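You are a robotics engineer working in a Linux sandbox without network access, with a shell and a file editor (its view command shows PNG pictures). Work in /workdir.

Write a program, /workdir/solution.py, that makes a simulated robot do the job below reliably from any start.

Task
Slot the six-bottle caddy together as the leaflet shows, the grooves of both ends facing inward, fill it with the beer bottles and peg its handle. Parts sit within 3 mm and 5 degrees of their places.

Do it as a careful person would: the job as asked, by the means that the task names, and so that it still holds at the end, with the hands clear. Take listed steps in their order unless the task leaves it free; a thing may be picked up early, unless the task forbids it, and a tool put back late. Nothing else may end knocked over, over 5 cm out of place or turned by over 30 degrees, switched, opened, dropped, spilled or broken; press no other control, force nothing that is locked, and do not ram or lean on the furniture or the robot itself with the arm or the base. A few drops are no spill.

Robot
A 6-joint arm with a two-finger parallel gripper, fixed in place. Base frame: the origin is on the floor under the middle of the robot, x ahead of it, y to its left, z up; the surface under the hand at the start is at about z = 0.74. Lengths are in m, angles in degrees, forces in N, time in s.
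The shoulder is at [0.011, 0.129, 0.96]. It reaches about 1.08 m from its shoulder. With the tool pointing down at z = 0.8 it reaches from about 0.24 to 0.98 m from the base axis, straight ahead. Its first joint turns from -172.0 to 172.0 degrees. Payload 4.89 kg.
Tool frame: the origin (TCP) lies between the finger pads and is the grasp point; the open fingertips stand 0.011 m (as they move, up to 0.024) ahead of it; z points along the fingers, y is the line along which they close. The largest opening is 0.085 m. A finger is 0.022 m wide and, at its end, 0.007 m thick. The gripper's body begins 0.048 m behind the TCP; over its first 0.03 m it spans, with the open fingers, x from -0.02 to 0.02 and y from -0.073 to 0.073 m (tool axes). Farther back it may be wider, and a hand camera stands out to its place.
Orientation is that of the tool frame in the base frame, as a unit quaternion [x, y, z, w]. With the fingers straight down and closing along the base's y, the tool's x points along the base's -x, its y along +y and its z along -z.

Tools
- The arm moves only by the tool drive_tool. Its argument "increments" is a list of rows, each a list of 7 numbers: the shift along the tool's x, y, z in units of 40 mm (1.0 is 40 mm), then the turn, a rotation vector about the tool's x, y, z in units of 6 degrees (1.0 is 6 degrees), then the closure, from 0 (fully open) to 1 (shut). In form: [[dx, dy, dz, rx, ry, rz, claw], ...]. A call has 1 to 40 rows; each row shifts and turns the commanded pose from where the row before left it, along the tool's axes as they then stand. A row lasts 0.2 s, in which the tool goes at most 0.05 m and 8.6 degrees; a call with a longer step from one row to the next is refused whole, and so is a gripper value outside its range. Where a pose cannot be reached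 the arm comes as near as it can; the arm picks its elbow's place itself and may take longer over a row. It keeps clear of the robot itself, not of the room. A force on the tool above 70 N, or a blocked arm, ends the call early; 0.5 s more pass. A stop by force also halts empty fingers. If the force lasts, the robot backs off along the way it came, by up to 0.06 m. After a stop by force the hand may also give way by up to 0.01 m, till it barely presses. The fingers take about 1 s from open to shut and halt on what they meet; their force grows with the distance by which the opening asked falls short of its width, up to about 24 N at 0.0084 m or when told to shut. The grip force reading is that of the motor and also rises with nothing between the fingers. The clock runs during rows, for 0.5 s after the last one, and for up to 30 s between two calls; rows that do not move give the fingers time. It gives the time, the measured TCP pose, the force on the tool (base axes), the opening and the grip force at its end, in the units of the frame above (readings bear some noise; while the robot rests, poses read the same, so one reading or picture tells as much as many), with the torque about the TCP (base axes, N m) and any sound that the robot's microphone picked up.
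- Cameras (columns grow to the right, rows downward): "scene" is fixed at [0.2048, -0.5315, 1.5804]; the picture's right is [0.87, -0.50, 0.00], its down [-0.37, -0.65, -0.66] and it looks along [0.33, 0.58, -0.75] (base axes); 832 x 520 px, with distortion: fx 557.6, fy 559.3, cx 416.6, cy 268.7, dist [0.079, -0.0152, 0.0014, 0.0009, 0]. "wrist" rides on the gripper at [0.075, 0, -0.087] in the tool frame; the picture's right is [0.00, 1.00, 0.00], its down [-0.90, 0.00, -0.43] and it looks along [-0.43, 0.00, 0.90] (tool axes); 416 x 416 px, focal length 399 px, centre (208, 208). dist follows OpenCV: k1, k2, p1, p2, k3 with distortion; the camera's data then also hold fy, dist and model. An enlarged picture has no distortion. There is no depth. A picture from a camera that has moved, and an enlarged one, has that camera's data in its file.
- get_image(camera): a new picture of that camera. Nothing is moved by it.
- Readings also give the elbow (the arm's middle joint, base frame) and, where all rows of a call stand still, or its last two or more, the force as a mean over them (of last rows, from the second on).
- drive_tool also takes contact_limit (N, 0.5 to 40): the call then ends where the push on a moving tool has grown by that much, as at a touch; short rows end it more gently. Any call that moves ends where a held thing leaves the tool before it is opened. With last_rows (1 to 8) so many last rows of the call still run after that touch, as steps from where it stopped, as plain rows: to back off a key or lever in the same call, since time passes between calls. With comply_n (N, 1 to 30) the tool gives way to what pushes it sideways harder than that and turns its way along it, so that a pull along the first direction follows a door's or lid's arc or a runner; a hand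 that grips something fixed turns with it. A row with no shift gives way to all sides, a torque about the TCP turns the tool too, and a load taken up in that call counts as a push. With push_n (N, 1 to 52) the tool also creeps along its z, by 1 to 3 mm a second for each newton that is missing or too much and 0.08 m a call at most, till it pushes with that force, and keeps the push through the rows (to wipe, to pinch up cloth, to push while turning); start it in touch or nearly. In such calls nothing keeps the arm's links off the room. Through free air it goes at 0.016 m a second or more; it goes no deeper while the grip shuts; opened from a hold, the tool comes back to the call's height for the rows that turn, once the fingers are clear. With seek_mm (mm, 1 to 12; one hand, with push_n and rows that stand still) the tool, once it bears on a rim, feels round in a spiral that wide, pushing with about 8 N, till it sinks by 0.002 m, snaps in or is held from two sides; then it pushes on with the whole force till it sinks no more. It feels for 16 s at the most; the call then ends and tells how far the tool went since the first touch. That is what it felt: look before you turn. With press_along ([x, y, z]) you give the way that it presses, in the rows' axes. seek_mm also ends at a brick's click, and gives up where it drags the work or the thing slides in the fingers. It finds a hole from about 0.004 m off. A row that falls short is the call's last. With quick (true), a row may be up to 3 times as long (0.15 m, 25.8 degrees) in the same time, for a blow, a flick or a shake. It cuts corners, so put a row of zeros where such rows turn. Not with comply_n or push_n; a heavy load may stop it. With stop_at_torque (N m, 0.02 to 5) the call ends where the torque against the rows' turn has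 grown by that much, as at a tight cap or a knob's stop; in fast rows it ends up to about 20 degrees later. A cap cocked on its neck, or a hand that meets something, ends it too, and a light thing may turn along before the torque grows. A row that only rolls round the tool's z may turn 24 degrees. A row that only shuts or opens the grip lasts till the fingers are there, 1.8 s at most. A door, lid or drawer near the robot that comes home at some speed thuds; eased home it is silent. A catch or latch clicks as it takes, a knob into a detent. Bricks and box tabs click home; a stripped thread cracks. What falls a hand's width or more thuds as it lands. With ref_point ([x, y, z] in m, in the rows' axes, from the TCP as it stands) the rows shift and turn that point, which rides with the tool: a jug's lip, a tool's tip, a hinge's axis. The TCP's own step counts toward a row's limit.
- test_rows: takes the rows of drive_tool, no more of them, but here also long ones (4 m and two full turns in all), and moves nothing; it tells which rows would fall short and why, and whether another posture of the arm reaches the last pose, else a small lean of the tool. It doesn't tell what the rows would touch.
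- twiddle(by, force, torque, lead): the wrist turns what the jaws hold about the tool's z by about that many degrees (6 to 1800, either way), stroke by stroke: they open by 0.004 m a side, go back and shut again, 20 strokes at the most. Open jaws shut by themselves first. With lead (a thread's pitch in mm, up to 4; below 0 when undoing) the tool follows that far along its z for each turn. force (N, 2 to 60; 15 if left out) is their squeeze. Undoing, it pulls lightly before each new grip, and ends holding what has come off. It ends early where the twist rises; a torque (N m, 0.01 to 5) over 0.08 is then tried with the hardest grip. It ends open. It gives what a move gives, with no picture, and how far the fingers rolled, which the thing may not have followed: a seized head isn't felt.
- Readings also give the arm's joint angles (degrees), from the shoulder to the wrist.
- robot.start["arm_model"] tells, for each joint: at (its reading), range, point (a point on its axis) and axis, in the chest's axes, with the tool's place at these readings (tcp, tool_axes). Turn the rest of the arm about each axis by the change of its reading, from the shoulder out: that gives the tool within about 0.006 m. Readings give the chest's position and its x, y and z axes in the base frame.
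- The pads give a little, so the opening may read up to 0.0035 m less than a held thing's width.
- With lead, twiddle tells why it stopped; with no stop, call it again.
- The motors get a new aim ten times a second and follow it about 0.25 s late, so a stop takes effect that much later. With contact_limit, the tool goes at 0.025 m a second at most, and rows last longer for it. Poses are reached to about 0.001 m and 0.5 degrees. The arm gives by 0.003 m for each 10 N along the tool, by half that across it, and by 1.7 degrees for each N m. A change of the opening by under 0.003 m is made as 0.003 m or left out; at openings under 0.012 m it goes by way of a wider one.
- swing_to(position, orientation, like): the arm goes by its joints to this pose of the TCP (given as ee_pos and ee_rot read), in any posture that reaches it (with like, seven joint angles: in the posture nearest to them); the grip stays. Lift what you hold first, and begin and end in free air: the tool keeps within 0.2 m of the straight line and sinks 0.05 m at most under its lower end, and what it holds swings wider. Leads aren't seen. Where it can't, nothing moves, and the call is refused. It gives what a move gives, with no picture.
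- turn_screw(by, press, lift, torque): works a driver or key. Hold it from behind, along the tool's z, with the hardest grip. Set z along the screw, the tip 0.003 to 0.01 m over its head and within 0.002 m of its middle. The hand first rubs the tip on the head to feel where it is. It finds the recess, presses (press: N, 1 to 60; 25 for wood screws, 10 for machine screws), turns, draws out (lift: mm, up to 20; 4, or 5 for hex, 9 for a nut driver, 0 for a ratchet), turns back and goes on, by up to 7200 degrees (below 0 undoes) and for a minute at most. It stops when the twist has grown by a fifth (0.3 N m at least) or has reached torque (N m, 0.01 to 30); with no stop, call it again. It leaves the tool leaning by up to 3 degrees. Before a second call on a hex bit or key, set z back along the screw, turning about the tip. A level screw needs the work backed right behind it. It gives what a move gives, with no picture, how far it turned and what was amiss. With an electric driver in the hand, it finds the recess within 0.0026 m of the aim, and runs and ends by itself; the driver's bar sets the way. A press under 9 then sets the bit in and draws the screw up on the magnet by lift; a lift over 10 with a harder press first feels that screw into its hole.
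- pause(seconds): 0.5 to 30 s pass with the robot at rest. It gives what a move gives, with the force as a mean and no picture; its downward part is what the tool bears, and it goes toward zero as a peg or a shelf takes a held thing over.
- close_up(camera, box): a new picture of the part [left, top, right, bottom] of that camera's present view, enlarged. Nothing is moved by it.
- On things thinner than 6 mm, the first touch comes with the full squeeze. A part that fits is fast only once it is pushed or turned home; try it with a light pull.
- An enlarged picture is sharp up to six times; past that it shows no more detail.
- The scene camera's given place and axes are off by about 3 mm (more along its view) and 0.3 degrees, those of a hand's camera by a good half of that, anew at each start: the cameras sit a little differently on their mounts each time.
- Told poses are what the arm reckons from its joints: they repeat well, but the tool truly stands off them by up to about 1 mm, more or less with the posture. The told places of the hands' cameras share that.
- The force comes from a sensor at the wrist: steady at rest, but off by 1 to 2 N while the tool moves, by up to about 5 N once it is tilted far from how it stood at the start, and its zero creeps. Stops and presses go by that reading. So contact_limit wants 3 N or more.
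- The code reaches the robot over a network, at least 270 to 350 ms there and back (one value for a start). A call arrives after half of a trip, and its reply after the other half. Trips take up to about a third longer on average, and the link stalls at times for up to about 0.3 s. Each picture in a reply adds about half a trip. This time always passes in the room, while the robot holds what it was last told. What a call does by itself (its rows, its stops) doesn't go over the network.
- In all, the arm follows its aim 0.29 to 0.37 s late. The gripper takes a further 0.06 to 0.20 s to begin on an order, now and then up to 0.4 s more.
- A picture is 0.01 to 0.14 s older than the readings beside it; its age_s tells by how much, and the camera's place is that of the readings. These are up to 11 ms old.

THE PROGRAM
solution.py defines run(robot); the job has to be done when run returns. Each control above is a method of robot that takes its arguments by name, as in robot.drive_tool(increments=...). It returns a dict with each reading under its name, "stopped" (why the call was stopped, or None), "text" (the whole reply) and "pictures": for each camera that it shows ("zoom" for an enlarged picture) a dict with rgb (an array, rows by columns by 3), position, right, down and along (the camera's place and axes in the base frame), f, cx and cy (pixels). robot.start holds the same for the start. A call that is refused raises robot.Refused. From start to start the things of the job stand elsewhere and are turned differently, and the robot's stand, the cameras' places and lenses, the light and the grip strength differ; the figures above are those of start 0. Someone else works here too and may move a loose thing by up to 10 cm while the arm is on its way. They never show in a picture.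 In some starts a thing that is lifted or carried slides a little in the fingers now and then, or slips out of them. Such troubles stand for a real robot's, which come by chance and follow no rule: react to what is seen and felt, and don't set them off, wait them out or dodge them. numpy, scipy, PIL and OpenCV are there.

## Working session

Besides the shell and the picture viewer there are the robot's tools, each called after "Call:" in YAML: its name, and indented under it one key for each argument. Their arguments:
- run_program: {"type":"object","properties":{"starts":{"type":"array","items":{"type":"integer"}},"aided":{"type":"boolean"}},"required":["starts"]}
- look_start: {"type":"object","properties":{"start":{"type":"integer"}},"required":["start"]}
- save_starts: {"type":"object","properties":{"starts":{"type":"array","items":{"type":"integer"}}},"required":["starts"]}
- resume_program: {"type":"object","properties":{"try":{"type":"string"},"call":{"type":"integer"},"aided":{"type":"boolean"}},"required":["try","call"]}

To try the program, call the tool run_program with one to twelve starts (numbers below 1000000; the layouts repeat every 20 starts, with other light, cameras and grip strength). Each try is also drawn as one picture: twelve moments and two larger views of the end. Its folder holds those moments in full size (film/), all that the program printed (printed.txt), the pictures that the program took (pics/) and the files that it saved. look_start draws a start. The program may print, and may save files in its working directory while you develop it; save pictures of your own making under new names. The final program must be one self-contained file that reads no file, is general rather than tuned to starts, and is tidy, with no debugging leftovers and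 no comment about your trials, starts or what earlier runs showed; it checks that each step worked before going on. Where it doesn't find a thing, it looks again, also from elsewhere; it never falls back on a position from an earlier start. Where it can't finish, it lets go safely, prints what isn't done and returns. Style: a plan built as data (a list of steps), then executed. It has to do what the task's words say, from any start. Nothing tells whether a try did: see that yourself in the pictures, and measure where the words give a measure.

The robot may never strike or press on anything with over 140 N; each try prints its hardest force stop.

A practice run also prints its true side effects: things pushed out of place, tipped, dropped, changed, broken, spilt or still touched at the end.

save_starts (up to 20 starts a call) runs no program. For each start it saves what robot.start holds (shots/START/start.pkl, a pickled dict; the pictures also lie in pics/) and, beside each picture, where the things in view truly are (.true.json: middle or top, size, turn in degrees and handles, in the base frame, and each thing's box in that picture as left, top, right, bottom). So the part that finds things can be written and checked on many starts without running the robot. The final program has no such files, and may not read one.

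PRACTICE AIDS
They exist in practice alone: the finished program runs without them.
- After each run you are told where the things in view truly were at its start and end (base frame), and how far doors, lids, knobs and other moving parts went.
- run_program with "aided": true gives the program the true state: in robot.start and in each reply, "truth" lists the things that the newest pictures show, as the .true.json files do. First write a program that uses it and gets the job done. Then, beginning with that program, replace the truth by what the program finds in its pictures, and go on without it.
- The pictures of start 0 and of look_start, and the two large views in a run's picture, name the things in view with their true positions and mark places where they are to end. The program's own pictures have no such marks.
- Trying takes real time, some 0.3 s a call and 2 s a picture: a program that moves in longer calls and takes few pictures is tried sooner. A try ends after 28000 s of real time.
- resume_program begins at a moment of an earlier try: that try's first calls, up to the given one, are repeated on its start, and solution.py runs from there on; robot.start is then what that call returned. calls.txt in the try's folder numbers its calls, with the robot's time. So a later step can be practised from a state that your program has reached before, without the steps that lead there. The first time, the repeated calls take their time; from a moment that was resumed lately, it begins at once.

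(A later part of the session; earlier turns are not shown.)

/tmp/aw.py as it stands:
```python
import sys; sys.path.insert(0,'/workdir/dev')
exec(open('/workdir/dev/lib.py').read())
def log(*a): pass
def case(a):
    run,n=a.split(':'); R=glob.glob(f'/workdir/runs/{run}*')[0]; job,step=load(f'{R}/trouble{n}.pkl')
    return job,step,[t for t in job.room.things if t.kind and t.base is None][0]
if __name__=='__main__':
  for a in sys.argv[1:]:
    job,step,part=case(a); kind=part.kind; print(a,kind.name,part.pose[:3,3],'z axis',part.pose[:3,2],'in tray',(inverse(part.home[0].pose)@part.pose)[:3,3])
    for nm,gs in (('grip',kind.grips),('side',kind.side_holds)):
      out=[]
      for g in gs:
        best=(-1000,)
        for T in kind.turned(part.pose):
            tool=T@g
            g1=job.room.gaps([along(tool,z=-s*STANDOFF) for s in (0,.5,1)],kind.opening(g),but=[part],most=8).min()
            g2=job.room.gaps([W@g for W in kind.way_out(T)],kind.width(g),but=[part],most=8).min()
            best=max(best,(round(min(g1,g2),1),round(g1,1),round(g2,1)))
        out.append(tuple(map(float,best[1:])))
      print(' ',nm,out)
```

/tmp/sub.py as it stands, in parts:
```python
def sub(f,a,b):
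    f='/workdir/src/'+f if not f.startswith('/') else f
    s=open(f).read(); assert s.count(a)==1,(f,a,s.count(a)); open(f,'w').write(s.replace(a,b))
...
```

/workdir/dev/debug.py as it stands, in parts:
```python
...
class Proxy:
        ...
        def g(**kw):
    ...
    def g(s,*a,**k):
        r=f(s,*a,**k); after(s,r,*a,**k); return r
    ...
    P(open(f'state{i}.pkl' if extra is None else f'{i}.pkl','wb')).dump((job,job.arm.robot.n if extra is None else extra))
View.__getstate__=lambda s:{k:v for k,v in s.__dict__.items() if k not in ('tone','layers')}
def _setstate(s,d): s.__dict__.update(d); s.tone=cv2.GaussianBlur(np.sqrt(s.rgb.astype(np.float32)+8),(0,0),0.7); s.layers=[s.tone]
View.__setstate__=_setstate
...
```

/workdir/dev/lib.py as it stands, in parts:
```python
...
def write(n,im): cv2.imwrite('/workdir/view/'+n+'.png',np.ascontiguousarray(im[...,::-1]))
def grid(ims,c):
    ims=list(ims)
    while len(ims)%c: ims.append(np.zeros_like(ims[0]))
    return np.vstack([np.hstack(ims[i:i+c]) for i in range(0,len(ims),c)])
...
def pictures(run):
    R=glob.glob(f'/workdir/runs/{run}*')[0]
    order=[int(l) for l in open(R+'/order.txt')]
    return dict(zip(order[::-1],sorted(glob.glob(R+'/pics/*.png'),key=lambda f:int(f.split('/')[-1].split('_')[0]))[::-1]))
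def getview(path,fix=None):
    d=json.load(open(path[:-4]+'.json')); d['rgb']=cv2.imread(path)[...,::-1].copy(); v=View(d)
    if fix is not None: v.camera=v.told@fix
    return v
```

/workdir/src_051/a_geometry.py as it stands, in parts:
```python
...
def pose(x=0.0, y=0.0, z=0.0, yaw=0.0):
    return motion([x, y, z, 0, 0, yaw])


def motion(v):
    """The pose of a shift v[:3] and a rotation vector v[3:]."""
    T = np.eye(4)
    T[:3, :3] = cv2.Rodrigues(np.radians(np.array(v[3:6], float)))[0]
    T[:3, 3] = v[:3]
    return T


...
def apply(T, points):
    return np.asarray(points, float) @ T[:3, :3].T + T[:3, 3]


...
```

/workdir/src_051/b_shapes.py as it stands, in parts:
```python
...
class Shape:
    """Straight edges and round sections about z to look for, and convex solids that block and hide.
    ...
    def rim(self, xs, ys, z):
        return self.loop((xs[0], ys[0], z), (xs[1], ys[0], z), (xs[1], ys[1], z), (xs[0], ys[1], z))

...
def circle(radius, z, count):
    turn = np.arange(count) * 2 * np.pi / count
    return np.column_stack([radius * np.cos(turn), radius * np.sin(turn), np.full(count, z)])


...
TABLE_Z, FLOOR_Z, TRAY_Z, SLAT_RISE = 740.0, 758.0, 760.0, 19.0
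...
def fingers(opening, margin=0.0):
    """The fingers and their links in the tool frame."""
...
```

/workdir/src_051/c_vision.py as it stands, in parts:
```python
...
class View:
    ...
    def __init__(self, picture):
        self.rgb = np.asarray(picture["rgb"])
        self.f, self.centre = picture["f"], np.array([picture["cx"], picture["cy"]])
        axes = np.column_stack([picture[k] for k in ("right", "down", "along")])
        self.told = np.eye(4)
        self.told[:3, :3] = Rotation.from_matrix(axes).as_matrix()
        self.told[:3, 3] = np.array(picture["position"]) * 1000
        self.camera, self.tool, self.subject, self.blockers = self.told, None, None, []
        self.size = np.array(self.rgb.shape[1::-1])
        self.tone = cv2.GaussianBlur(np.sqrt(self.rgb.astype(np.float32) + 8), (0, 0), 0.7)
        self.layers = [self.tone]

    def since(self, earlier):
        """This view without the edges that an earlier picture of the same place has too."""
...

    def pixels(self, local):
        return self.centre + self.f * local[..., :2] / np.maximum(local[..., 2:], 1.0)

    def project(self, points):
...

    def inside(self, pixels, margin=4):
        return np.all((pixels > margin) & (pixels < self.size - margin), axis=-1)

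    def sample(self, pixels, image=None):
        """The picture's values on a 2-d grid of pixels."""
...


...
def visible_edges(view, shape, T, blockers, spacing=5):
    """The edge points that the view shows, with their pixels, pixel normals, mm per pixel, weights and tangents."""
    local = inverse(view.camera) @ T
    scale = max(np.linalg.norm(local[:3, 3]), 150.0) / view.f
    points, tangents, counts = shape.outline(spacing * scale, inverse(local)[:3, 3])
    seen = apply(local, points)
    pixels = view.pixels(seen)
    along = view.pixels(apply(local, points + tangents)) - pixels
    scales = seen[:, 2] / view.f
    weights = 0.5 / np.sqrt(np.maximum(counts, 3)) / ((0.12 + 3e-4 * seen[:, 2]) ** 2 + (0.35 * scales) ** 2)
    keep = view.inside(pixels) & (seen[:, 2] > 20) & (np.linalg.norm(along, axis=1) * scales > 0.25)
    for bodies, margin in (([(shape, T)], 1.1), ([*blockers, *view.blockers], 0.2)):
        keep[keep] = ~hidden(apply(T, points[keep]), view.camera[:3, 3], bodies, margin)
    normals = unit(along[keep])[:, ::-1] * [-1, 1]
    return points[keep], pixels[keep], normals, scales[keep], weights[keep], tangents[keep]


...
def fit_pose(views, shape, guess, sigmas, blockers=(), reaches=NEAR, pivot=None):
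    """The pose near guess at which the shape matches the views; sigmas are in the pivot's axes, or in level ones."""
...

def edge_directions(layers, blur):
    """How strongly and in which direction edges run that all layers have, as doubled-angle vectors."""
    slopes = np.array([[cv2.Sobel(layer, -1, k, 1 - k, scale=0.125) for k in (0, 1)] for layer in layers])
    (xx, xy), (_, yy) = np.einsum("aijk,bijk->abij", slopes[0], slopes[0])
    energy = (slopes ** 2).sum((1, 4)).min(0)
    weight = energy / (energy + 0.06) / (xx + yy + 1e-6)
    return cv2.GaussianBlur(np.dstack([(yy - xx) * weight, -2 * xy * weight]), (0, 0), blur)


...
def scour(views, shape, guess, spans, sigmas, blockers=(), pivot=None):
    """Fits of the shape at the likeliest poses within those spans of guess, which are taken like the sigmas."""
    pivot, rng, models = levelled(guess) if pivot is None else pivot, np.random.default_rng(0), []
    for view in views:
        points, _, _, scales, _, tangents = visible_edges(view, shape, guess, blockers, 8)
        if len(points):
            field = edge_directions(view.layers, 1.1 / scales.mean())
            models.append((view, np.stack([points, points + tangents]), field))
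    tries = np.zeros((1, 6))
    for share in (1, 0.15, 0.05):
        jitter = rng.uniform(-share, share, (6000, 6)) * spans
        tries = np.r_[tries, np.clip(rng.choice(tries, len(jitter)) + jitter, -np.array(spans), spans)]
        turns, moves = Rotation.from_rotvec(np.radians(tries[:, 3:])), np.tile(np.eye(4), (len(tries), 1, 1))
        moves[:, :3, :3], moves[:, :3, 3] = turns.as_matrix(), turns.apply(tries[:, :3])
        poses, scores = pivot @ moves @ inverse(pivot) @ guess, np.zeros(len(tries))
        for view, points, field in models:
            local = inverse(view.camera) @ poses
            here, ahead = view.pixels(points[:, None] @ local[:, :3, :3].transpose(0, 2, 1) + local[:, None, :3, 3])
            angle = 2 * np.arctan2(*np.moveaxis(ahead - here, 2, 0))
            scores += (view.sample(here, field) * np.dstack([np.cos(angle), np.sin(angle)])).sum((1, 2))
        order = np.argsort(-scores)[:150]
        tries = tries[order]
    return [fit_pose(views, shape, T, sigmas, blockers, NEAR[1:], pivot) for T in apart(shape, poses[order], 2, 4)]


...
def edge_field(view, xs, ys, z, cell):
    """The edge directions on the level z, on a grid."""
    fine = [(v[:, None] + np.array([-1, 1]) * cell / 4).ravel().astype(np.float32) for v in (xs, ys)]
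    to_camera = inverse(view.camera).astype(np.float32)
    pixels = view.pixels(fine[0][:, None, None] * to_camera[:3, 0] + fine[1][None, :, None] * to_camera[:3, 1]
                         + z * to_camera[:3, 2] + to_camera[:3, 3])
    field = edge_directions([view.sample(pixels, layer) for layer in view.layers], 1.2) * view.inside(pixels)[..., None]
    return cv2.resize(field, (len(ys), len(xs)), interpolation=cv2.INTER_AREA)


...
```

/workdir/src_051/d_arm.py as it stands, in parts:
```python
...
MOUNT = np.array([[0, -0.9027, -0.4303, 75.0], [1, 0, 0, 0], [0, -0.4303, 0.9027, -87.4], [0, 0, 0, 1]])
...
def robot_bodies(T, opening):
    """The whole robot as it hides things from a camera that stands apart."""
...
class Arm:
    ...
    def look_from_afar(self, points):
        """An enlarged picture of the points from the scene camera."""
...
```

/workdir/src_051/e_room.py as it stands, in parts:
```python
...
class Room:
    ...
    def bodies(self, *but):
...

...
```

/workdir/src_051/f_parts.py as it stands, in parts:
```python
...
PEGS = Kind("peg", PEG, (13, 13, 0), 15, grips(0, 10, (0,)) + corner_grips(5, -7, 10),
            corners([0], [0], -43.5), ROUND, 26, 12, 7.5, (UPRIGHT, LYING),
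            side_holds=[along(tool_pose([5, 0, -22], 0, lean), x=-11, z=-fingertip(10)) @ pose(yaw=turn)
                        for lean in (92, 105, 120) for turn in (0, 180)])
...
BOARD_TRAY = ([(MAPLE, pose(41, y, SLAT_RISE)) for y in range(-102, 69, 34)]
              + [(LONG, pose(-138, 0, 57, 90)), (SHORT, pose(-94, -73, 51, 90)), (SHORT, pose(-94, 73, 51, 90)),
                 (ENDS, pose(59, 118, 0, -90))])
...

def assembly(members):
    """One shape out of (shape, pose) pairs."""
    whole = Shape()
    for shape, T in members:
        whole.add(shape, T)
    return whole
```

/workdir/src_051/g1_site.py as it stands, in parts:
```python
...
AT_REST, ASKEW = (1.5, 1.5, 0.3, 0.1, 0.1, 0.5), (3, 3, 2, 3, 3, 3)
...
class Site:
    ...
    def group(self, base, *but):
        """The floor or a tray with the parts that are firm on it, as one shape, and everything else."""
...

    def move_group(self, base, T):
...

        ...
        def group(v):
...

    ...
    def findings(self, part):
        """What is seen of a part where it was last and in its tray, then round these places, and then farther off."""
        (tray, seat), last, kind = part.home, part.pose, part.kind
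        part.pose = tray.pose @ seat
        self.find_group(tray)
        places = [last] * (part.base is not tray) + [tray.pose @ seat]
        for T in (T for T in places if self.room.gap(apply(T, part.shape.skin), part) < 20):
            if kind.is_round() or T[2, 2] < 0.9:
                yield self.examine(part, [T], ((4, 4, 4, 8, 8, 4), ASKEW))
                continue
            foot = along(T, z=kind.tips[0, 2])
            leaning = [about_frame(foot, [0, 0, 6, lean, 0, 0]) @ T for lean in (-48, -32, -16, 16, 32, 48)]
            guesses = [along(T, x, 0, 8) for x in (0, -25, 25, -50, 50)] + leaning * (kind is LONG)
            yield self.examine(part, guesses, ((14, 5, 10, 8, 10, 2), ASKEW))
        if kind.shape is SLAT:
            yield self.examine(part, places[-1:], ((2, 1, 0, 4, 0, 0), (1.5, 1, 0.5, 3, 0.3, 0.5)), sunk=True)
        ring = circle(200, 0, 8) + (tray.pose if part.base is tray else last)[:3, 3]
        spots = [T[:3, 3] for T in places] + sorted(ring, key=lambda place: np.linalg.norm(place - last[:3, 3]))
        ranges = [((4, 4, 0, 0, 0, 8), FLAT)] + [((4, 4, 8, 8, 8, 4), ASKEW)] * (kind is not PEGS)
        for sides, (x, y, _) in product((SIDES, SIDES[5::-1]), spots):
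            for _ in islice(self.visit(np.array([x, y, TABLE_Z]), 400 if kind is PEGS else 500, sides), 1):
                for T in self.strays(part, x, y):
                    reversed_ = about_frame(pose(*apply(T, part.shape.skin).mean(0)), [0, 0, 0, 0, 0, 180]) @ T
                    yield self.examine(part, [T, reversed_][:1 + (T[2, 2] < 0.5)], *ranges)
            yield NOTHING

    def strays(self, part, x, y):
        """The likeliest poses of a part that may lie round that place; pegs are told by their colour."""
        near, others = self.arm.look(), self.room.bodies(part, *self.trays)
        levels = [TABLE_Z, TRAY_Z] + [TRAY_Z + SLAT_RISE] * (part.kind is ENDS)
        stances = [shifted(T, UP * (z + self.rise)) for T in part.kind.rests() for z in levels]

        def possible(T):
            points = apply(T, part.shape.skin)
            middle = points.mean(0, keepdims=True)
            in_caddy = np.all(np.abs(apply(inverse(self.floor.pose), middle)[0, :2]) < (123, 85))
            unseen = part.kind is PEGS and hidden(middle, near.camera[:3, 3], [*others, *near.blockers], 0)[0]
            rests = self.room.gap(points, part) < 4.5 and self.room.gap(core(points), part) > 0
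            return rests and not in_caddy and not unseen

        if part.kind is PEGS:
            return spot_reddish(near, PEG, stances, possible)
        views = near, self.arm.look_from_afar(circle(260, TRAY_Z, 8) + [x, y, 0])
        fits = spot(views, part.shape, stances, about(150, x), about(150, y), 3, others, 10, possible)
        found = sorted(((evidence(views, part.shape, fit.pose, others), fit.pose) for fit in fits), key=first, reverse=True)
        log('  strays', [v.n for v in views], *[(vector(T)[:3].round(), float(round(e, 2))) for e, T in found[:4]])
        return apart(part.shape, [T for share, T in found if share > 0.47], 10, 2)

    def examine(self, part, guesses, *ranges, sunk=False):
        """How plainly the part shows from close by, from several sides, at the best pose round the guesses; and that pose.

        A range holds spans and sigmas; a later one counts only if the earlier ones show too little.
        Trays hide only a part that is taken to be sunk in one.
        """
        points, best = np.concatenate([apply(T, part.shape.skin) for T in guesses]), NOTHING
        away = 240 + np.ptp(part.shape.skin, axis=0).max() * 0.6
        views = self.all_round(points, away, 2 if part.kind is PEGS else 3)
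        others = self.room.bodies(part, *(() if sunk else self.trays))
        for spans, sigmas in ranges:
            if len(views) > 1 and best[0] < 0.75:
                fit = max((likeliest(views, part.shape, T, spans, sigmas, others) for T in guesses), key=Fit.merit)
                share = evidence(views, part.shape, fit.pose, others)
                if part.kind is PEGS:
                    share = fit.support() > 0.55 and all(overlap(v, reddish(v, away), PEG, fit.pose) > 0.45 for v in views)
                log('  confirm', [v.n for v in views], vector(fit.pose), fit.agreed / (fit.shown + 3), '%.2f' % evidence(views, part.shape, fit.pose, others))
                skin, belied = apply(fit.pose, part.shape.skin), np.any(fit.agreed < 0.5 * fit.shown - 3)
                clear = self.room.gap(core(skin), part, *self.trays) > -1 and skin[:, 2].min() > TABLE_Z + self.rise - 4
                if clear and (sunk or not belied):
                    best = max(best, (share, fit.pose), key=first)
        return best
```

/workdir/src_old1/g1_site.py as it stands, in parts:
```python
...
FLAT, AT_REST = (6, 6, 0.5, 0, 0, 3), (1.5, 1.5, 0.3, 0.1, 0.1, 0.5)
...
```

View /workdir/view/p.png

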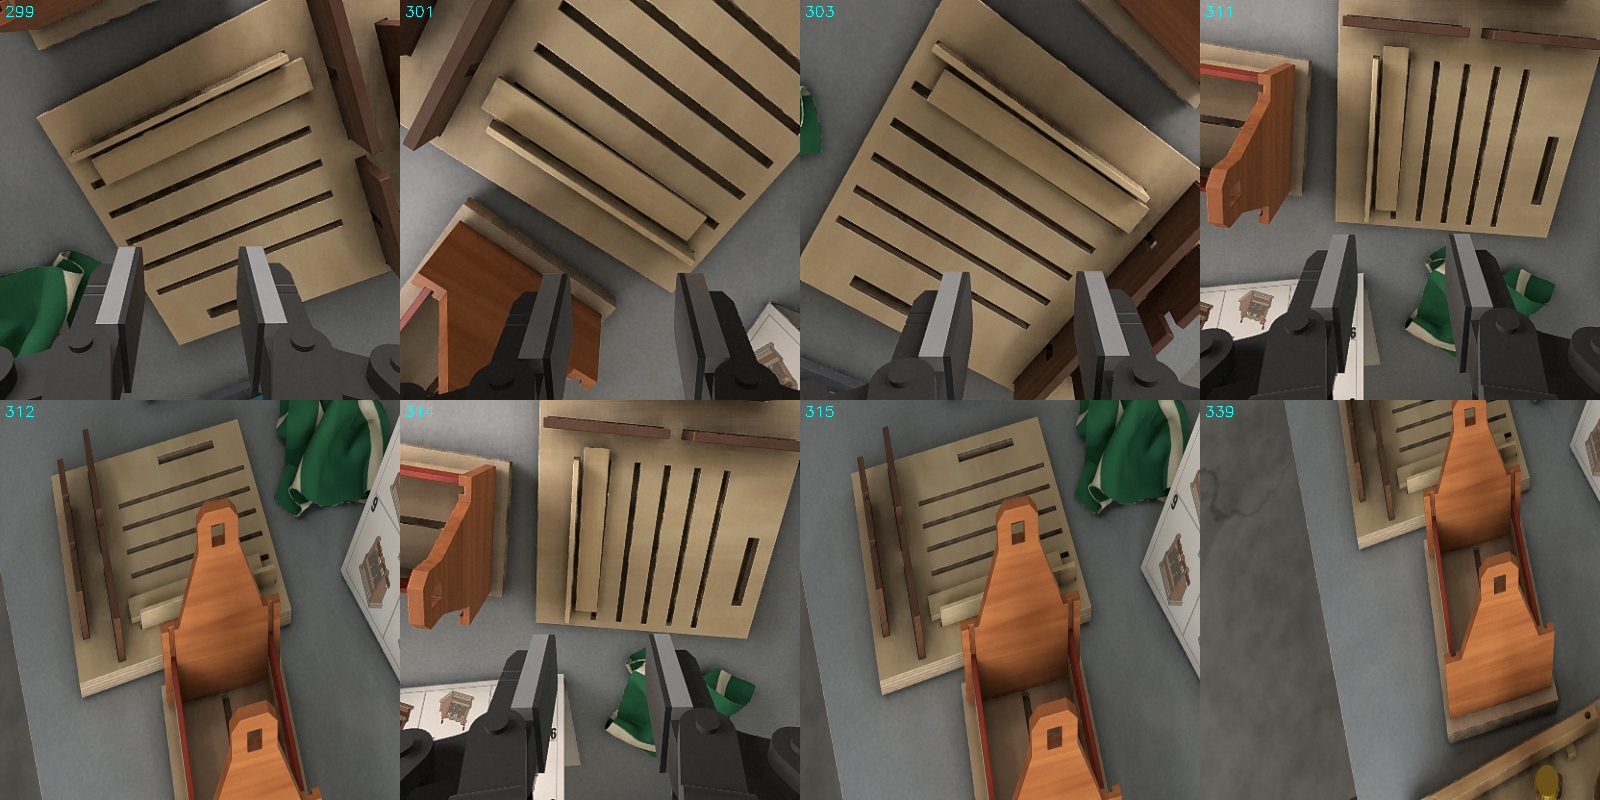

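```bash
cd /workdir && for f in runs/05*/log.txt; do if grep -q strays $f; then echo == $f; grep -h "TROUBLE\|strays\|confirm\|choose" $f | awk '/TROUBLE/{t=$0;p=0} /strays/{if(!p)print t; p=1} p&&/strays|confirm|choose/{print; if(/choose/)p=0}' | cut -c1-150 | sed 's/array//g' | head -24; fi; done; sed -n 1,110p src/b_shapes.py
```

```text
== runs/050_start134/log.txt
TROUBLE 131 Missing('the maple slat slipped out of the fingers')
  strays [145, 146] (([696., 442., 763.]), 0.53) (([697., 470., 763.]), 0.53) (([689., 468., 763.]), 0.51) (([696., 440., 763.]), 
  confirm [148, 150, 152] [694.54 438.76 763.31  89.99  -1.24  -1.24] [0.9  0.06 0.89] 0.25
  confirm [148, 150, 152] [695.71 442.61 771.1   98.44  -1.24  -1.16] [0.92 0.88 0.88] 0.48
  confirm [154, 156, 158] [695.15 466.34 763.42   1.75 126.48 126.48] [0.92 0.22 0.89] 0.22
  confirm [154, 156, 158] [695.58 442.53 770.27  98.35  -1.27  -1.11] [0.94 0.87 0.88] 0.50
  strays [160, 161] (([695., 441., 763.]), 0.57) (([695., 469., 763.]), 0.52) (([689., 502., 763.]), 0.48) (([688., 471., 763.]), 
  confirm [163, 165, 167] [694.41 438.59 763.41  89.99  -1.23  -1.23] [0.89 0.18 0.89] 0.27
  confirm [163, 165, 167] [694.63 467.55 760.33   2.01 126.5  126.8 ] [0.9  0.84 0.91] 0.41
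  confirm [169, 171, 173] [694.37 438.32 763.43  89.99  -1.2   -1.2 ] [0.87 0.18 0.9 ] 0.25
  confirm [169, 171, 173] [692.97 439.18 758.9   93.54  -1.6   -0.87] [0.94 0.86 0.92] 0.38
  strays [175, 176] (([738., 414., 763.]), 0.58) (([739., 442., 763.]), 0.53) (([911., 576., 743.]), 0.52) (([731., 448., 788.]), 
  confirm [178, 180, 182] [734.66 437.14 763.23   1.18 126.75 126.75] [0.58 0.23 0.56] 0.11
  confirm [178, 180, 182] [738.03 436.03 768.81   1.65 118.66 133.94] [0.74 0.76 0.74] 0.27
  confirm [184, 186, 188] [734.32 437.21 763.22   1.08 126.79 126.79] [0.56 0.24 0.57] 0.17
  confirm [184, 186, 188] [734.5  411.04 758.81  87.85   6.64  -5.18] [0.52 0.37 0.45] 0.13
  strays [190, 191] (([702., 544., 763.]), 0.57) (([703., 550., 763.]), 0.51) (([704., 577., 763.]), 0.48) (([695., 439., 763.]), 
  confirm [193, 195, 197] [697.44 539.59 763.31   1.68 126.51 126.51] [0.68 0.24 0.62] 0.20
  confirm [193, 195, 197] [700.83 538.95 767.98   1.24 118.4  134.  ] [0.73 0.52 0.7 ] 0.37
  confirm [199, 201, 203] [704.61 553.23 763.29  89.99  -1.23  -1.23] [0.51 0.54 0.2 ] 0.27
  confirm [199, 201, 203] [705.49 554.77 756.7   94.98  -1.16  -1.25] [0.55 0.54 0.65] 0.48
  strays [205, 206] (([699., 542., 763.]), 0.45) (([698., 514., 763.]), 0.45) (([688., 473., 763.]), 0.38) (([689., 471., 788.]), 
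  strays [208, 209] (([694., 429., 763.]), 0.58) (([692., 440., 763.]), 0.52) (([496., 486., 788.]), 0.49) (([694., 411., 763.]), 
  confirm [211, 213, 215] [692.5  432.25 763.27   2.02 126.36 126.36] [0.75 0.64 0.71] 0.34
== runs/051_start147/log.txt
TROUBLE 291 Missing('the maple slat slipped out of the fingers')
  strays [311, 312] (([695., 520., 763.]), 0.45) (([681., 552., 763.]), 0.44) (([682., 519., 788.]), 0.4) (([683., 524., 763.]), 0
  strays [314, 315] (([659., 554., 763.]), 0.57) (([694., 514., 763.]), 0.44) (([679., 482., 763.]), 0.37) (([682., 521., 763.]), 
  confirm [317, 319, 321] [661.98 550.27 763.2    5.34 124.77 124.77] [0.74 0.72 0.66] 0.51
  confirm [317, 319, 321] [661.33 551.99 755.58   6.38 127.93 122.16] [0.64 0.83 0.82] 0.37
  strays [323, 324] (([696., 520., 763.]), 0.6) (([695., 519., 763.]), 0.58) (([697., 547., 763.]), 0.56) (([685., 520., 763.]), 0
  confirm [326, 328, 330] [695.6  519.09 763.1   89.94  -3.73  -3.73] [0.86 0.84 0.75] 0.40
  confirm [326, 328, 330] [697.96 521.7  760.95  76.46  -3.17  -4.26] [0.89 0.89 0.9 ] 0.50
  confirm [332, 334, 336] [695.45 518.84 763.09  89.94  -3.84  -3.84] [0.81 0.8  0.85] 0.41
  confirm [332, 334, 336] [700.07 548.42 755.92   5.15 126.54 122.88] [0.91 0.84 0.91] 0.50
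  strays [338, 339] (([559., 190., 788.]), 0.58) (([560., 193., 788.]), 0.56) (([475., 430., 768.]), 0.47) (([476., 426., 788.]), 
  confirm [341, 343, 345] [560.13 195.84 788.3    0.     0.    80.76] [0.71 0.75 0.53] 0.59
  confirm [341, 343, 345] [562.35 189.31 779.23   8.24   6.35  80.83] [0.78 0.77 0.8 ] 0.62
  choose [672.69 383.96 779.3 ] grip [0] roll 27
== runs/051_start151/log.txt
TROUBLE 326 Missing('the short divider slipped out of the fingers')
  strays [340, 341] (([573., 268., 765.]), 0.5) (([729., 239., 820.]), 0.49) (([632., 268., 765.]), 0.48) (([726., 239., 820.]), 0
  confirm [343, 345, 347] [571.92 266.71 764.82  69.61 -68.77 -68.77] [0.94 0.91 0.84] 0.68
  confirm [343, 345, 347] [572.11 266.68 765.01  70.06 -67.63 -70.06] [0.96 0.97 0.77] 0.80
# ---------------------------------------------------------------- shapes

ROUNDING = 1.2


class Shape:
    """Straight edges and round sections about z to look for, and convex solids that block and hide.

    An edge is its two end points and, on a box, the normals of its two faces scaled by their widths.
    """

    def __init__(self):
        self.edges, self.tubes, self.solids = [], [], []
        self.skin = np.zeros((0, 3))

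    def line(self, *points):
        self.edges += [np.array([a, b, (0, 0, 0), (0, 0, 0)], float) for a, b in zip(points, points[1:])]
        return self

    def loop(self, *points):
        return self.line(*points, points[0])

    def rim(self, xs, ys, z):
        return self.loop((xs[0], ys[0], z), (xs[1], ys[0], z), (xs[1], ys[1], z), (xs[0], ys[1], z))

    def ring(self, radius, z, x=0.0, y=0.0):
        return self.loop(*(circle(radius * 1.005, z, 24) + [x, y, 0]))

    def solid(self, points):
        hull = ConvexHull(points)
        self.solids.append(np.unique(hull.equations.round(6), axis=0))
        sides = hull.points[np.concatenate([hull.simplices[:, pair] for pair in ([0, 1], [1, 2], [2, 0])])]
        skin = np.concatenate([self.skin, hull.points, spaced(sides, 7.0)[0]])
        self.skin = skin[np.unique(np.floor(skin / 6), axis=0, return_index=True)[1]]
        return self

    def block(self, xs, ys, zs):
        return self.solid(list(product(xs, ys, zs)))

    def box(self, xs, ys, zs):
        """A block with its twelve edges."""
        spans = np.array([xs, ys, zs], float)
        sizes = np.diff(spans)[:, 0]
        for (run, a, b), i, j in product(((0, 1, 2), (1, 2, 0), (2, 0, 1)), (0, 1), (0, 1)):
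            edge = np.zeros((4, 3))
            edge[:2, run], edge[:2, a], edge[:2, b] = spans[run], spans[a, i], spans[b, j]
            edge[2, a], edge[3, b] = (2 * i - 1) * sizes[b], (2 * j - 1) * sizes[a]
            self.edges.append(edge)
        return self.block(xs, ys, zs)

    def tube(self, low, high, outlined=True):
        """A round section between two (radius, z) pairs."""
        if outlined:
            self.tubes.append((low, high))
        return self.solid(np.concatenate([circle(*low, 12), circle(*high, 12)]))

    def add(self, other, T):
        self.edges += [np.r_[apply(T, edge[:2]), edge[2:] @ T[:3, :3].T] for edge in other.edges]
        self.solids += [planes @ inverse(T) for planes in other.solids]
        self.skin = np.concatenate([self.skin, apply(T, other.skin)])
        return self

    def outline(self, spacing, eye):
        """Points, with tangents, along the edges and the round sections' outlines as seen from eye.

        A box's edges are rounded; those that lie within its outline count only between two well-seen faces.
        """
        edges = np.reshape(self.edges, (-1, 4, 3))
        plain = ~edges[:, 2].any(1)
        ends, faces = edges[~plain, :2], edges[~plain, 2:]
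        widths = np.einsum("efk,ek->ef", faces, unit(eye - ends.mean(1)))
        outer = widths.prod(1) < 0
        shares = np.where(outer[:, None], np.abs(widths / np.linalg.norm(faces, axis=2))[:, ::-1], 1)
        inset = ROUNDING * np.einsum("ef,efk->ek", 1 - unit(shares), unit(faces))
        edges = [*edges[plain, :2], *(ends - inset[:, None])[outer | (widths.min(1) > 9)]]
        for low, high in self.tubes:
            slope = (high[0] - low[0]) / (high[1] - low[1])
            share = (low[0] + slope * (eye[2] - low[1])) / max(np.hypot(*eye[:2]), 1e-6)
            if abs(share) < 0.9:
                for a in np.arctan2(eye[1], eye[0]) + np.arccos(share) * np.array([-1, 1]):
                    edges.append(np.array([(r * np.cos(a), r * np.sin(a), z) for r, z in (low, high)]))
        return spaced(np.array(edges), spacing)


def spaced(edges, spacing):
    """Points along the edges, their tangents, and how many points share the edge of each."""
    spans = edges[:, 1] - edges[:, 0]
    counts = np.maximum(1, (np.linalg.norm(spans, axis=1) / spacing).astype(int))
    index = np.repeat(np.arange(len(edges)), counts)
    share = (np.arange(len(index)) - np.repeat(np.cumsum(counts) - counts, counts) + 0.5) / counts[index]
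    return edges[index, 0] + share[:, None] * spans[index], unit(spans)[index], counts[index]


def circle(radius, z, count):
    turn = np.arange(count) * 2 * np.pi / count
    return np.column_stack([radius * np.cos(turn), radius * np.sin(turn), np.full(count, z)])


def about(half, middle=0.0):
    return middle - half, middle + half


TABLE_Z, FLOOR_Z, TRAY_Z, SLAT_RISE = 740.0, 758.0, 760.0, 19.0
END_X, GROOVE_Y, NOTCH_X, PEG_X = 102.3, 65.75, 33.6, 116.3
TENON, SHOULDER, HOLE_Z, END_TOP = 15.0, 90.0, 178.0, 203.0
HANDLE_HALF, HANDLE_HEIGHT = 130.3, 19.6


def floor_shape():
    """Origin: the middle of the top face; x runs from end to end."""
```

```bash
cd /workdir && python3 - <<'E'
exec(open('/tmp/sub.py').read())
f='c_vision.py'
sub(f,"""        self.layers = [self.tone]

""","""        self.layers, self.unexplained = [self.tone], np.ones(self.rgb.shape[:2], np.float32)

""")
sub(f,"""    def pixels(self, local):""","""    def less(self, bodies):
        \"\"\"This view without the edges of those bodies.\"\"\"
        view = copy(self)
        view.unexplained = self.unexplained.copy()
        for k, (shape, T) in enumerate(bodies):
            if shape.edges:
                _, pixels, _, scales, *_ = visible_edges(self, shape, T, bodies[:k] + bodies[k + 1:], 2)
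                for pixel, scale in zip(pixels.astype(int), scales):
                    cv2.circle(view.unexplained, pixel, round(1.5 + 1.2 / scale), 0, cv2.FILLED)
        return view

    def pixels(self, local):""")
sub(f,"""    keep = view.inside(pixels) & (seen[:, 2] > 20)""","""    keep = view.inside(pixels) & (seen[:, 2] > 20)""")
sub(f,"""        return np.all((pixels > margin) & (pixels < self.size - margin), axis=-1)
""","""        \"\"\"Which of the pixels are in the picture and not left out of it.\"\"\"
        columns, rows = np.moveaxis(np.clip(pixels, 0, self.size - 1).astype(int), -1, 0)
        return np.all((pixels > margin) & (pixels < self.size - margin), axis=-1) & (self.unexplained[rows, columns] > 0)
""")
sub(f,"field = edge_directions(view.layers, 1.1 / scales.mean())","field = edge_directions(view.layers, 1.1 / scales.mean(), view.unexplained)")
sub(f,"def edge_directions(layers, blur):","def edge_directions(layers, blur, mask):")
sub(f,"weight = energy / (energy + 0.06) / (xx + yy + 1e-6)","weight = mask * energy / (energy + 0.06) / (xx + yy + 1e-6)")
sub(f,"for layer in view.layers], 1.2) * view.inside(pixels)[..., None]","for layer in view.layers], 1.2, view.inside(pixels))")
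E
sed -i 's/s.layers=\[s.tone\]/s.layers=[s.tone]; s.unexplained=np.ones(s.rgb.shape[:2],np.float32)/' dev/lib.py dev/debug.py; sed -i "s/if k not in ('tone','layers')/if k not in ('tone','layers','unexplained')/" dev/debug.py
cat > /tmp/ms.py <<'E'
import sys; sys.argv=['x']; exec(open('/tmp/aw.py').read().split("if __name__")[0])
def hv(job,P,n,w=30):
    v=getview(P[n],job.arm.hand_fix); v.tool=v.told@inverse(MOUNT); v.blockers=[(fingers(w,2.0),v.tool)]; v.n=n; return v
def sv(job,P,n,tool):
    v=getview(P[n]); v.camera=job.arm.scene_fix@v.told; v.blockers=robot_bodies(tool,30); v.n=n; return v
def setup(c,group):
    job,step,part=case(c); P=pictures(c.split(':')[0]); tray,seat=part.home; last=part.pose; part.pose=tray.pose@seat
    near=hv(job,P,group); shape,others=job.group(tray)
    job.move_group(tray,fit_pose([near,sv(job,P,group+1,near.tool)],shape,tray.pose,(3,3,1,0,0,1),others).pose)
    return job,part,P,last
if __name__=='__main__':
    job,part,P,last=setup('051_start147:291',296)
    near=hv(job,P,311); far=sv(job,P,312,near.tool); t=time.time()
    vs=[v.less(job.room.bodies(part)) for v in (near,far,hv(job,P,299),hv(job,P,301))]; print(time.time()-t)
    write('p',grid([cv2.resize((v.rgb*(0.4+0.6*v.unexplained[...,None])+(1-v.unexplained[...,None])*[0,0,120]).astype('u1'),(600,600)) for v in vs],2))
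E
OMP_NUM_THREADS=1 python3 /tmp/ms.py
```

```text
0.31009769439697266
```

View /workdir/view/p.png

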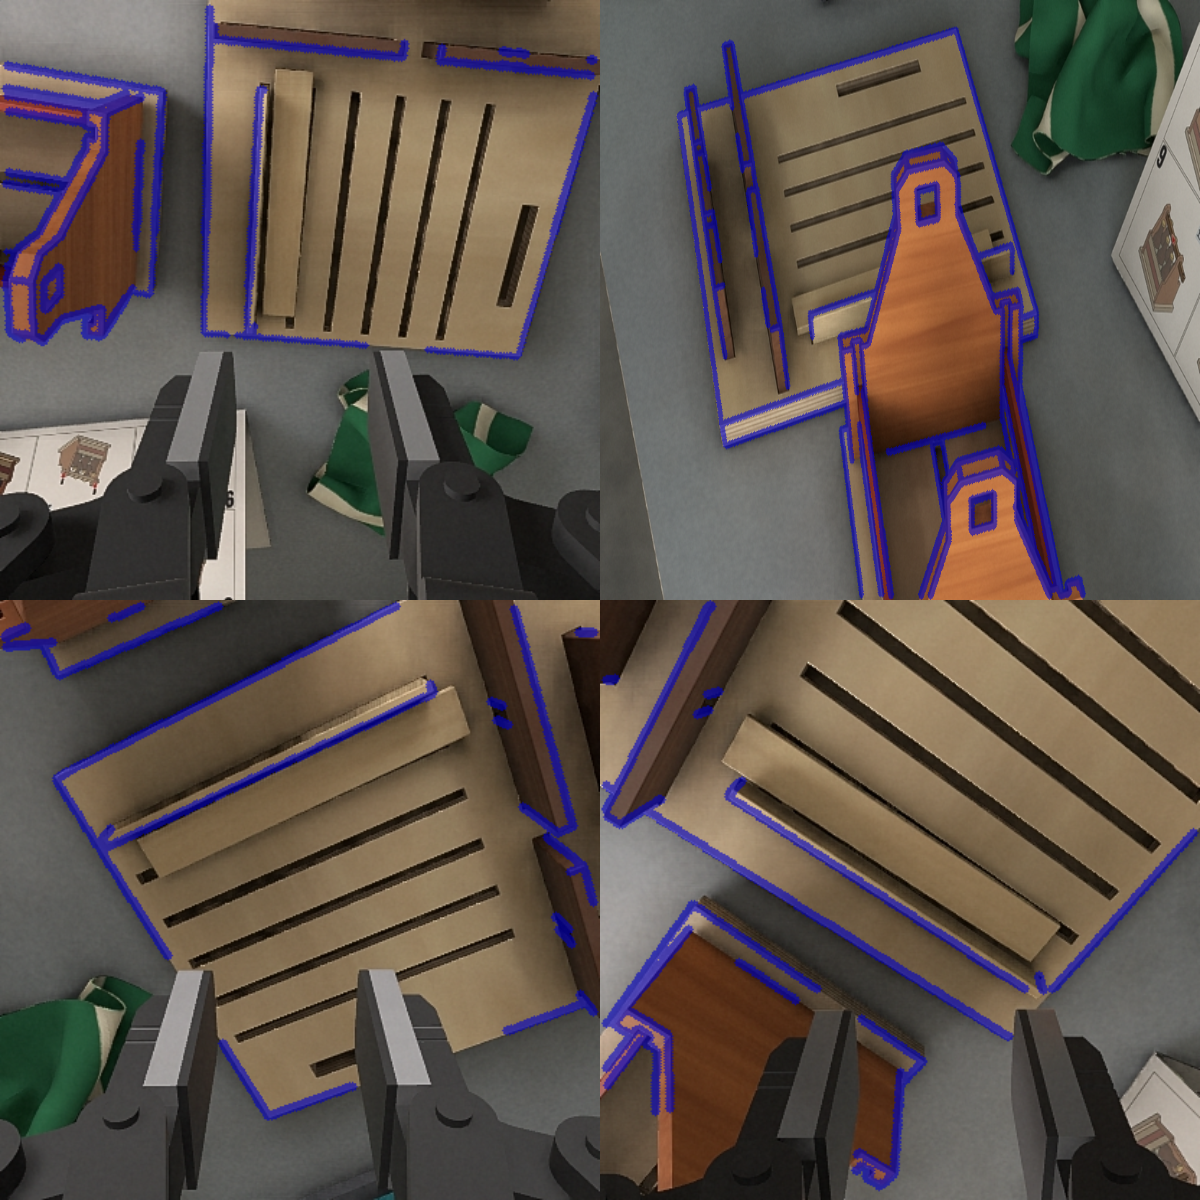

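```bash
cd /workdir && sed -n 110,211p src/b_shapes.py; cat > /tmp/ms2.py <<'E'
exec(open('/tmp/ms.py').read().split("if __name__=='__main__':\n    job")[0])
job,part,P,last=setup('051_start147:291',296); tray=part.home[0]; ims=[]
for n in (299,303):
    v=hv(job,P,n); g=np.mgrid[-170:170:.5,-150:150:.5].transpose(1,2,0); pts=np.dstack([g,np.zeros(g.shape[:2])])
    im=v.sample(v.project(apply(tray.pose,pts)),v.rgb).copy()
    for kind,seat in BOARD_TRAY:
        s=apply(seat,kind.shape.skin); s=s[s[:,2]<0]; lo,hi=s.min(0)[:2]-1.5,s.max(0)[:2]+1.5
        cv2.rectangle(im,tuple(((lo+[170,150])*2).round().astype(int)[::-1].tolist()),tuple(((hi+[170,150])*2).round().astype(int)[::-1].tolist()),(0,255,0),1)
    ims.append(im)
write('p',cv2.resize(np.hstack(ims),None,fx=1.3,fy=1.3))
E
OMP_NUM_THREADS=1 python3 /tmp/ms2.py
```

```text
    """Origin: the middle of the top face; x runs from end to end."""
    shape = Shape().rim(about(123.1), about(85), 0).block(about(123), about(85), (-18, 0))
    for x in (-END_X, END_X):
        shape.rim(about(6.2, x), about(45.3), 0)
    return shape.rim(about(93.5), about(4.85), 0)


def end_shape():
    """Origin: where the tenon meets the board; the grooves face +x."""
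    shape, t = Shape(), 5.8
    half = [(56, SHOULDER), (25, 165.7), (25, 191.8), (14.8, END_TOP)]
    profile = half + [(-y, z) for y, z in half[::-1]]
    for x in (-t, t):
        shape.line(*[(x, y, z) for y, z in profile])
        shape.loop(*[(x, y * 8.05, HOLE_Z + z * 10.7) for y, z in ((-1, -1), (1, -1), (1, 1), (-1, 1))])
    for side in (-1, 1):
        near, far = side * (GROOVE_Y - 3.55), side * (GROOVE_Y + 3.55)
        top = [(-t, side * 56), (-t, side * 79), (t, side * 79), (t, far), (0.5, far), (0.5, near), (t, near),
               (t, side * 56)]
        shape.line(*[(x, y, SHOULDER) for x, y in top])
        for x, y in top[1:4] + top[6:7]:
            shape.line((x, y, 0), (x, y, SHOULDER))
        shape.line((-t, side * 14.8, END_TOP), (t, side * 14.8, END_TOP))
    shape.block(about(t), about(79), (0, SHOULDER)).block(about(t), about(45), (-TENON, 0))
    shape.solid([(x, y, z) for x in (-t, t) for y, z in profile[:2] + profile[-2:]])
    return shape.solid([(x, y, z) for x in (-t, t) for y, z in profile[1:-1]])


def slat_shape():
    """Origin: the middle of the top edge; its rounding shows as a line just short of each end."""
    shape = Shape().box(about(100.4), about(2.85), (-28, 0))
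    for x in about(99.5):
        shape.line((x, -2.2, 0), (x, 2.2, 0))
    return shape


def divider_shape(half, height, notches, mouth):
    """Origin: the middle of the top edge; the notches, at those x, are 30 deep and open at z = mouth."""
    shape, ys = Shape().box(about(half), about(4.35), (-height, 0)), about(4.35)
    for x in (side for notch in notches for side in about(5.3, notch)):
        shape.line((x, ys[0], -30), (x, ys[0], mouth), (x, ys[1], mouth), (x, ys[1], -30))
    return shape


def handle_shape():
    """Origin: the middle of the top face."""
    shape = Shape().box(about(HANDLE_HALF), about(7.3), (-HANDLE_HEIGHT, 0))
    return shape.ring(4.05, 0, -PEG_X).ring(4.05, 0, PEG_X)


def bottle_shape():
    """Origin: the middle of the cap's top."""
    shape = Shape().ring(12.9, 0).ring(26.5, -163.5).tube((14.6, -6), (12.8, 0), False)
    profile = [(26.4, -166), (26.4, -85), (23.4, -67), (15.2, -48), (13.2, -33), (11.5, -6)]
    for low, high in zip(profile, profile[1:]):
        shape.tube(low, high)
    return shape


def peg_shape():
    """Origin: the middle of the head's top."""
    shape = Shape().ring(5.1, 0).tube((6.5, -1.5), (5.1, 0), False)
    return shape.tube((6.5, -28), (6.5, -1.5)).tube((3.5, -43.5), (3.5, -28))


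FLOOR, END, SLAT = floor_shape(), end_shape(), slat_shape()
HANDLE, BOTTLE, PEG = handle_shape(), bottle_shape(), peg_shape()
LONG_DIVIDER, SHORT_DIVIDER = divider_shape(92.7, 66, about(NOTCH_X), 0), divider_shape(61.1, 60, [0], -60)
TRAY = Shape().box(about(154), about(144), (TABLE_Z - TRAY_Z, 0))
TABLE = Shape().block((330, 1500), about(1200), (-40, 0))


def fingertip(opening):
    """How far the fingertips stand ahead of the TCP."""
    return float(np.interp(opening, [0, 15, 30, 45, 60, 85], [24, 23.8, 22.8, 21, 18.2, 11]))


@lru_cache(maxsize=None)
def fingers(opening, margin=0.0):
    """The fingers and their links in the tool frame."""
    shape, gap, tip = Shape(), opening / 2 - margin / 2, fingertip(opening) + margin
    wide, back = np.interp(opening, [10, 40, 85], [64, 68, 69]), np.interp(opening, [10, 40, 85], [-64, -72, -87])
    finger = [(gap, tip), (gap + 7.5 + margin, tip), (gap + 13 + margin, tip - 14), (gap + 13 + margin, tip - 40),
              (gap, tip - 40)]
    inner = [(gap, tip - 37), (gap + 17, tip - 37), (gap + 17, tip - 48), (20, -80), (6, -80), (6, -58)]
    outer = [(gap + 15, tip - 37), (gap + 33, tip - 41), (gap + 34, tip - 47), (wide, back + 3), (wide, back - 7),
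             (30, -95), (gap + 10, tip - 50)]
    for side, (half, profile) in product((-1, 1), ((11, finger), (19.5, inner), (14, outer))):
        shape.solid([(x, side * y, z) for x in about(half + margin) for y, z in profile])
    return shape


def palm_shape():
    """The gripper's body with its camera, in the tool frame."""
    shape = Shape().block(about(20), about(42), (-85, -48)).tube((40, -200), (40, -76), False)
    shape.block((-59, -35), about(22), (-122, -78)).block((30, 85), about(7), (-130, -98))
    return shape.block((58, 103), about(15), (-118, -73))


PALM = palm_shape()
```

View /workdir/view/p.png

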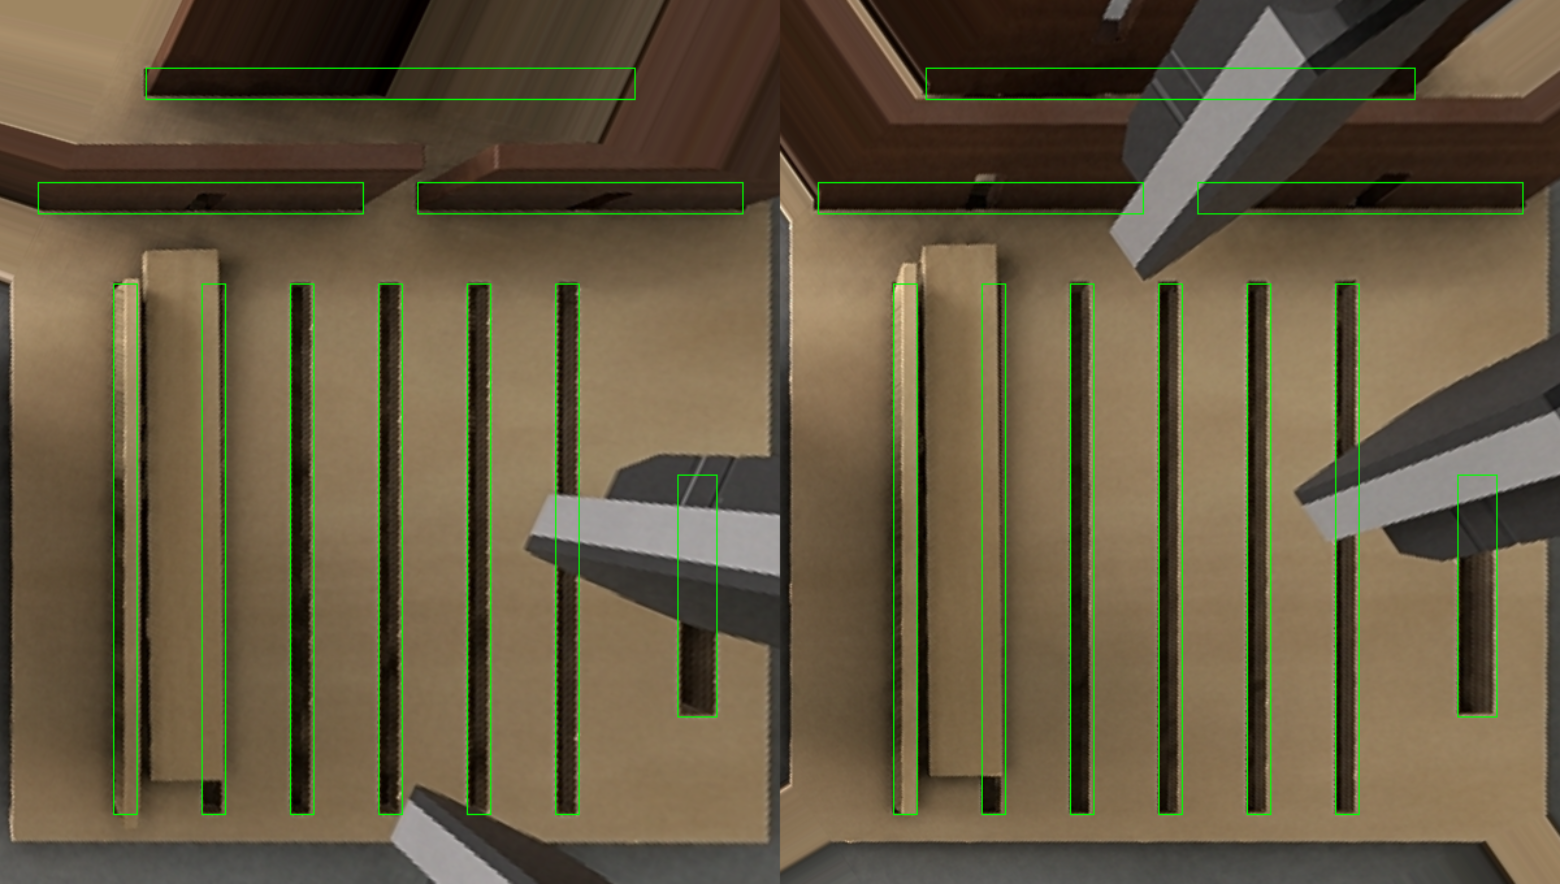

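```bash
cd /workdir && python3 - <<'E'
exec(open('/tmp/sub.py').read())
sub('f_parts.py','''def assembly(members):''','''def slots(contents):
    """The rims of the slots in which those parts stand."""
    shape = Shape()
    for skin in (apply(seat, kind.shape.skin) for kind, seat in contents):
        foot = skin[skin[:, 2] < 0, :2]
        shape.rim(*zip(foot.min(0) - 1.5, foot.max(0) + 1.5), 0)
    return shape


def assembly(members):''')
f='g1_site.py'
sub(f,'''    def strays(self, part, x, y):''','''    def novel(self, views, part):
        """The views without the edges of the other things and of the slots, between which a slat would seem to lie."""
        return [view.less([*self.room.bodies(part), (slots(BOARD_TRAY), self.trays[0].pose)]) for view in views]

    def strays(self, part, x, y):''')
sub(f,"views = near, self.arm.look_from_afar(circle(260, TRAY_Z, 8) + [x, y, 0])","views = self.novel([near, self.arm.look_from_afar(circle(260, TRAY_Z, 8) + [x, y, 0])], part)")
sub(f,"*ranges, sunk=False):","*ranges, sunk=False, stray=False):")
sub(f,"""        others = self.room.bodies(part, *(() if sunk else self.trays))
""","""        views = self.novel(views, part) if stray else views
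        others = self.room.bodies(part, *(() if sunk else self.trays))
""")
sub(f,"[:1 + (T[2, 2] < 0.5)], *ranges)","[:1 + (T[2, 2] < 0.5)], *ranges, stray=kind is not PEGS)")
E
cat > /tmp/ms3.py <<'E'
exec(open('/tmp/ms.py').read().split("if __name__=='__main__':\n    job")[0])
def log(*a): print(*a)
RANGES=[((4, 4, 0, 0, 0, 8), FLAT),((4, 4, 8, 8, 8, 4), ASKEW)]
def trial(c,group,pairs,exs):
    job,part,P,last=setup(c,group); print(c)
    for n,(x,y) in pairs:
        near=hv(job,P,n); far=sv(job,P,n+1,near.tool); job.arm.look=lambda:near; job.arm.look_from_afar=lambda p:far
        found=job.strays(part,x,y)
    for ns,T in exs:
        job.all_round=lambda *a:[hv(job,P,n) for n in ns]; T=found[0] if T is None else motion(T)
        print('->',job.examine(part,[T],*RANGES,stray=True)[0])
trial('051_start147:291',296,[(338,(560,250)),(323,(690,520)),(311,(675,418)),(314,(675,417))],[((299,301,303),None),((317,319,321),[661.98,550.27,763.2,5.34,124.77,124.77]),((326,328,330),[695.6,519.09,763.1,89.94,-3.73,-3.73]),((341,343,345),[560.13,195.84,788.3,0,0,80.76])])
trial('051_start151:326',331,[(340,(600,260))],[((343,345,347),None)])
E
sed -n '/TROUBLE 326/,/choose/p' runs/051_start151/log.txt | grep "fit" | head -2 | cut -c1-80; OMP_NUM_THREADS=1 python3 /tmp/ms3.py | sed 's/array//g'
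```

```text
  fit [331, 332] sup [0.46 0.83] [157 267] 0.2s
  fit [331, 332] sup [0.43 0.8 ] [157 265] 0.2s
051_start147:291
  strays [338, 339] (([642., 338., 788.]), 0.67) (([630., 338., 788.]), 0.49) (([560., 237., 788.]), 0.45) (([553., 202., 788.]), 0.39)
  strays [323, 324] (([849., 530., 788.]), 0.37) (([827., 487., 768.]), 0.31) (([833., 500., 768.]), 0.31) (([824., 492., 788.]), 0.29)
  strays [311, 312] (([663., 421., 763.]), 0.94) (([661., 393., 763.]), 0.94) (([656., 397., 788.]), 0.55) (([563., 501., 788.]), 0.3)
  strays [314, 315] (([662., 422., 763.]), 0.94) (([660., 394., 763.]), 0.94) (([658., 397., 788.]), 0.79) (([559., 475., 788.]), 0.33)
  confirm [299, 301, 303] [662.54 420.96 763.22   4.42 125.22 125.22] [0.78 0.92 0.8 ] 0.80
-> 0.8
  confirm [317, 319, 321] [662.08 550.36 763.35   5.34 124.77 124.77] [0.69 0.73 0.74] 0.36
  confirm [317, 319, 321] [663.56 549.95 766.48   5.8  123.22 126.49] [0.71 0.78 0.73] 0.27
-> 0.36046275678204326
  confirm [326, 328, 330] [692.06 519.59 763.39  89.94  -3.87  -3.87] [0.77 0.77 0.8 ] 0.03
  confirm [326, 328, 330] [691.87 519.17 766.01  86.95  -3.61  -4.06] [0.8  0.86 0.79] 0.08
-> 0.08386627002022205
  confirm [341, 343, 345] [560.93 191.69 788.36   0.     0.    80.84] [0.56 0.74 0.59] 0.47
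  confirm [341, 343, 345] [561.35 196.12 786.66   3.84   6.22  80.77] [0.75 0.7  0.69] 0.56
-> 0.5633004743319291
051_start151:326
  strays [340, 341] (([572., 270., 765.]), 0.59) (([574., 268., 765.]), 0.54) (([575., 264., 765.]), 0.51) (([637., 271., 765.]), 0.43)
  confirm [343, 345, 347] [572.03 267.03 764.43  69.48 -68.97 -68.97] [0.95 0.96 0.89] 0.97
-> 0.9749359582808423
```

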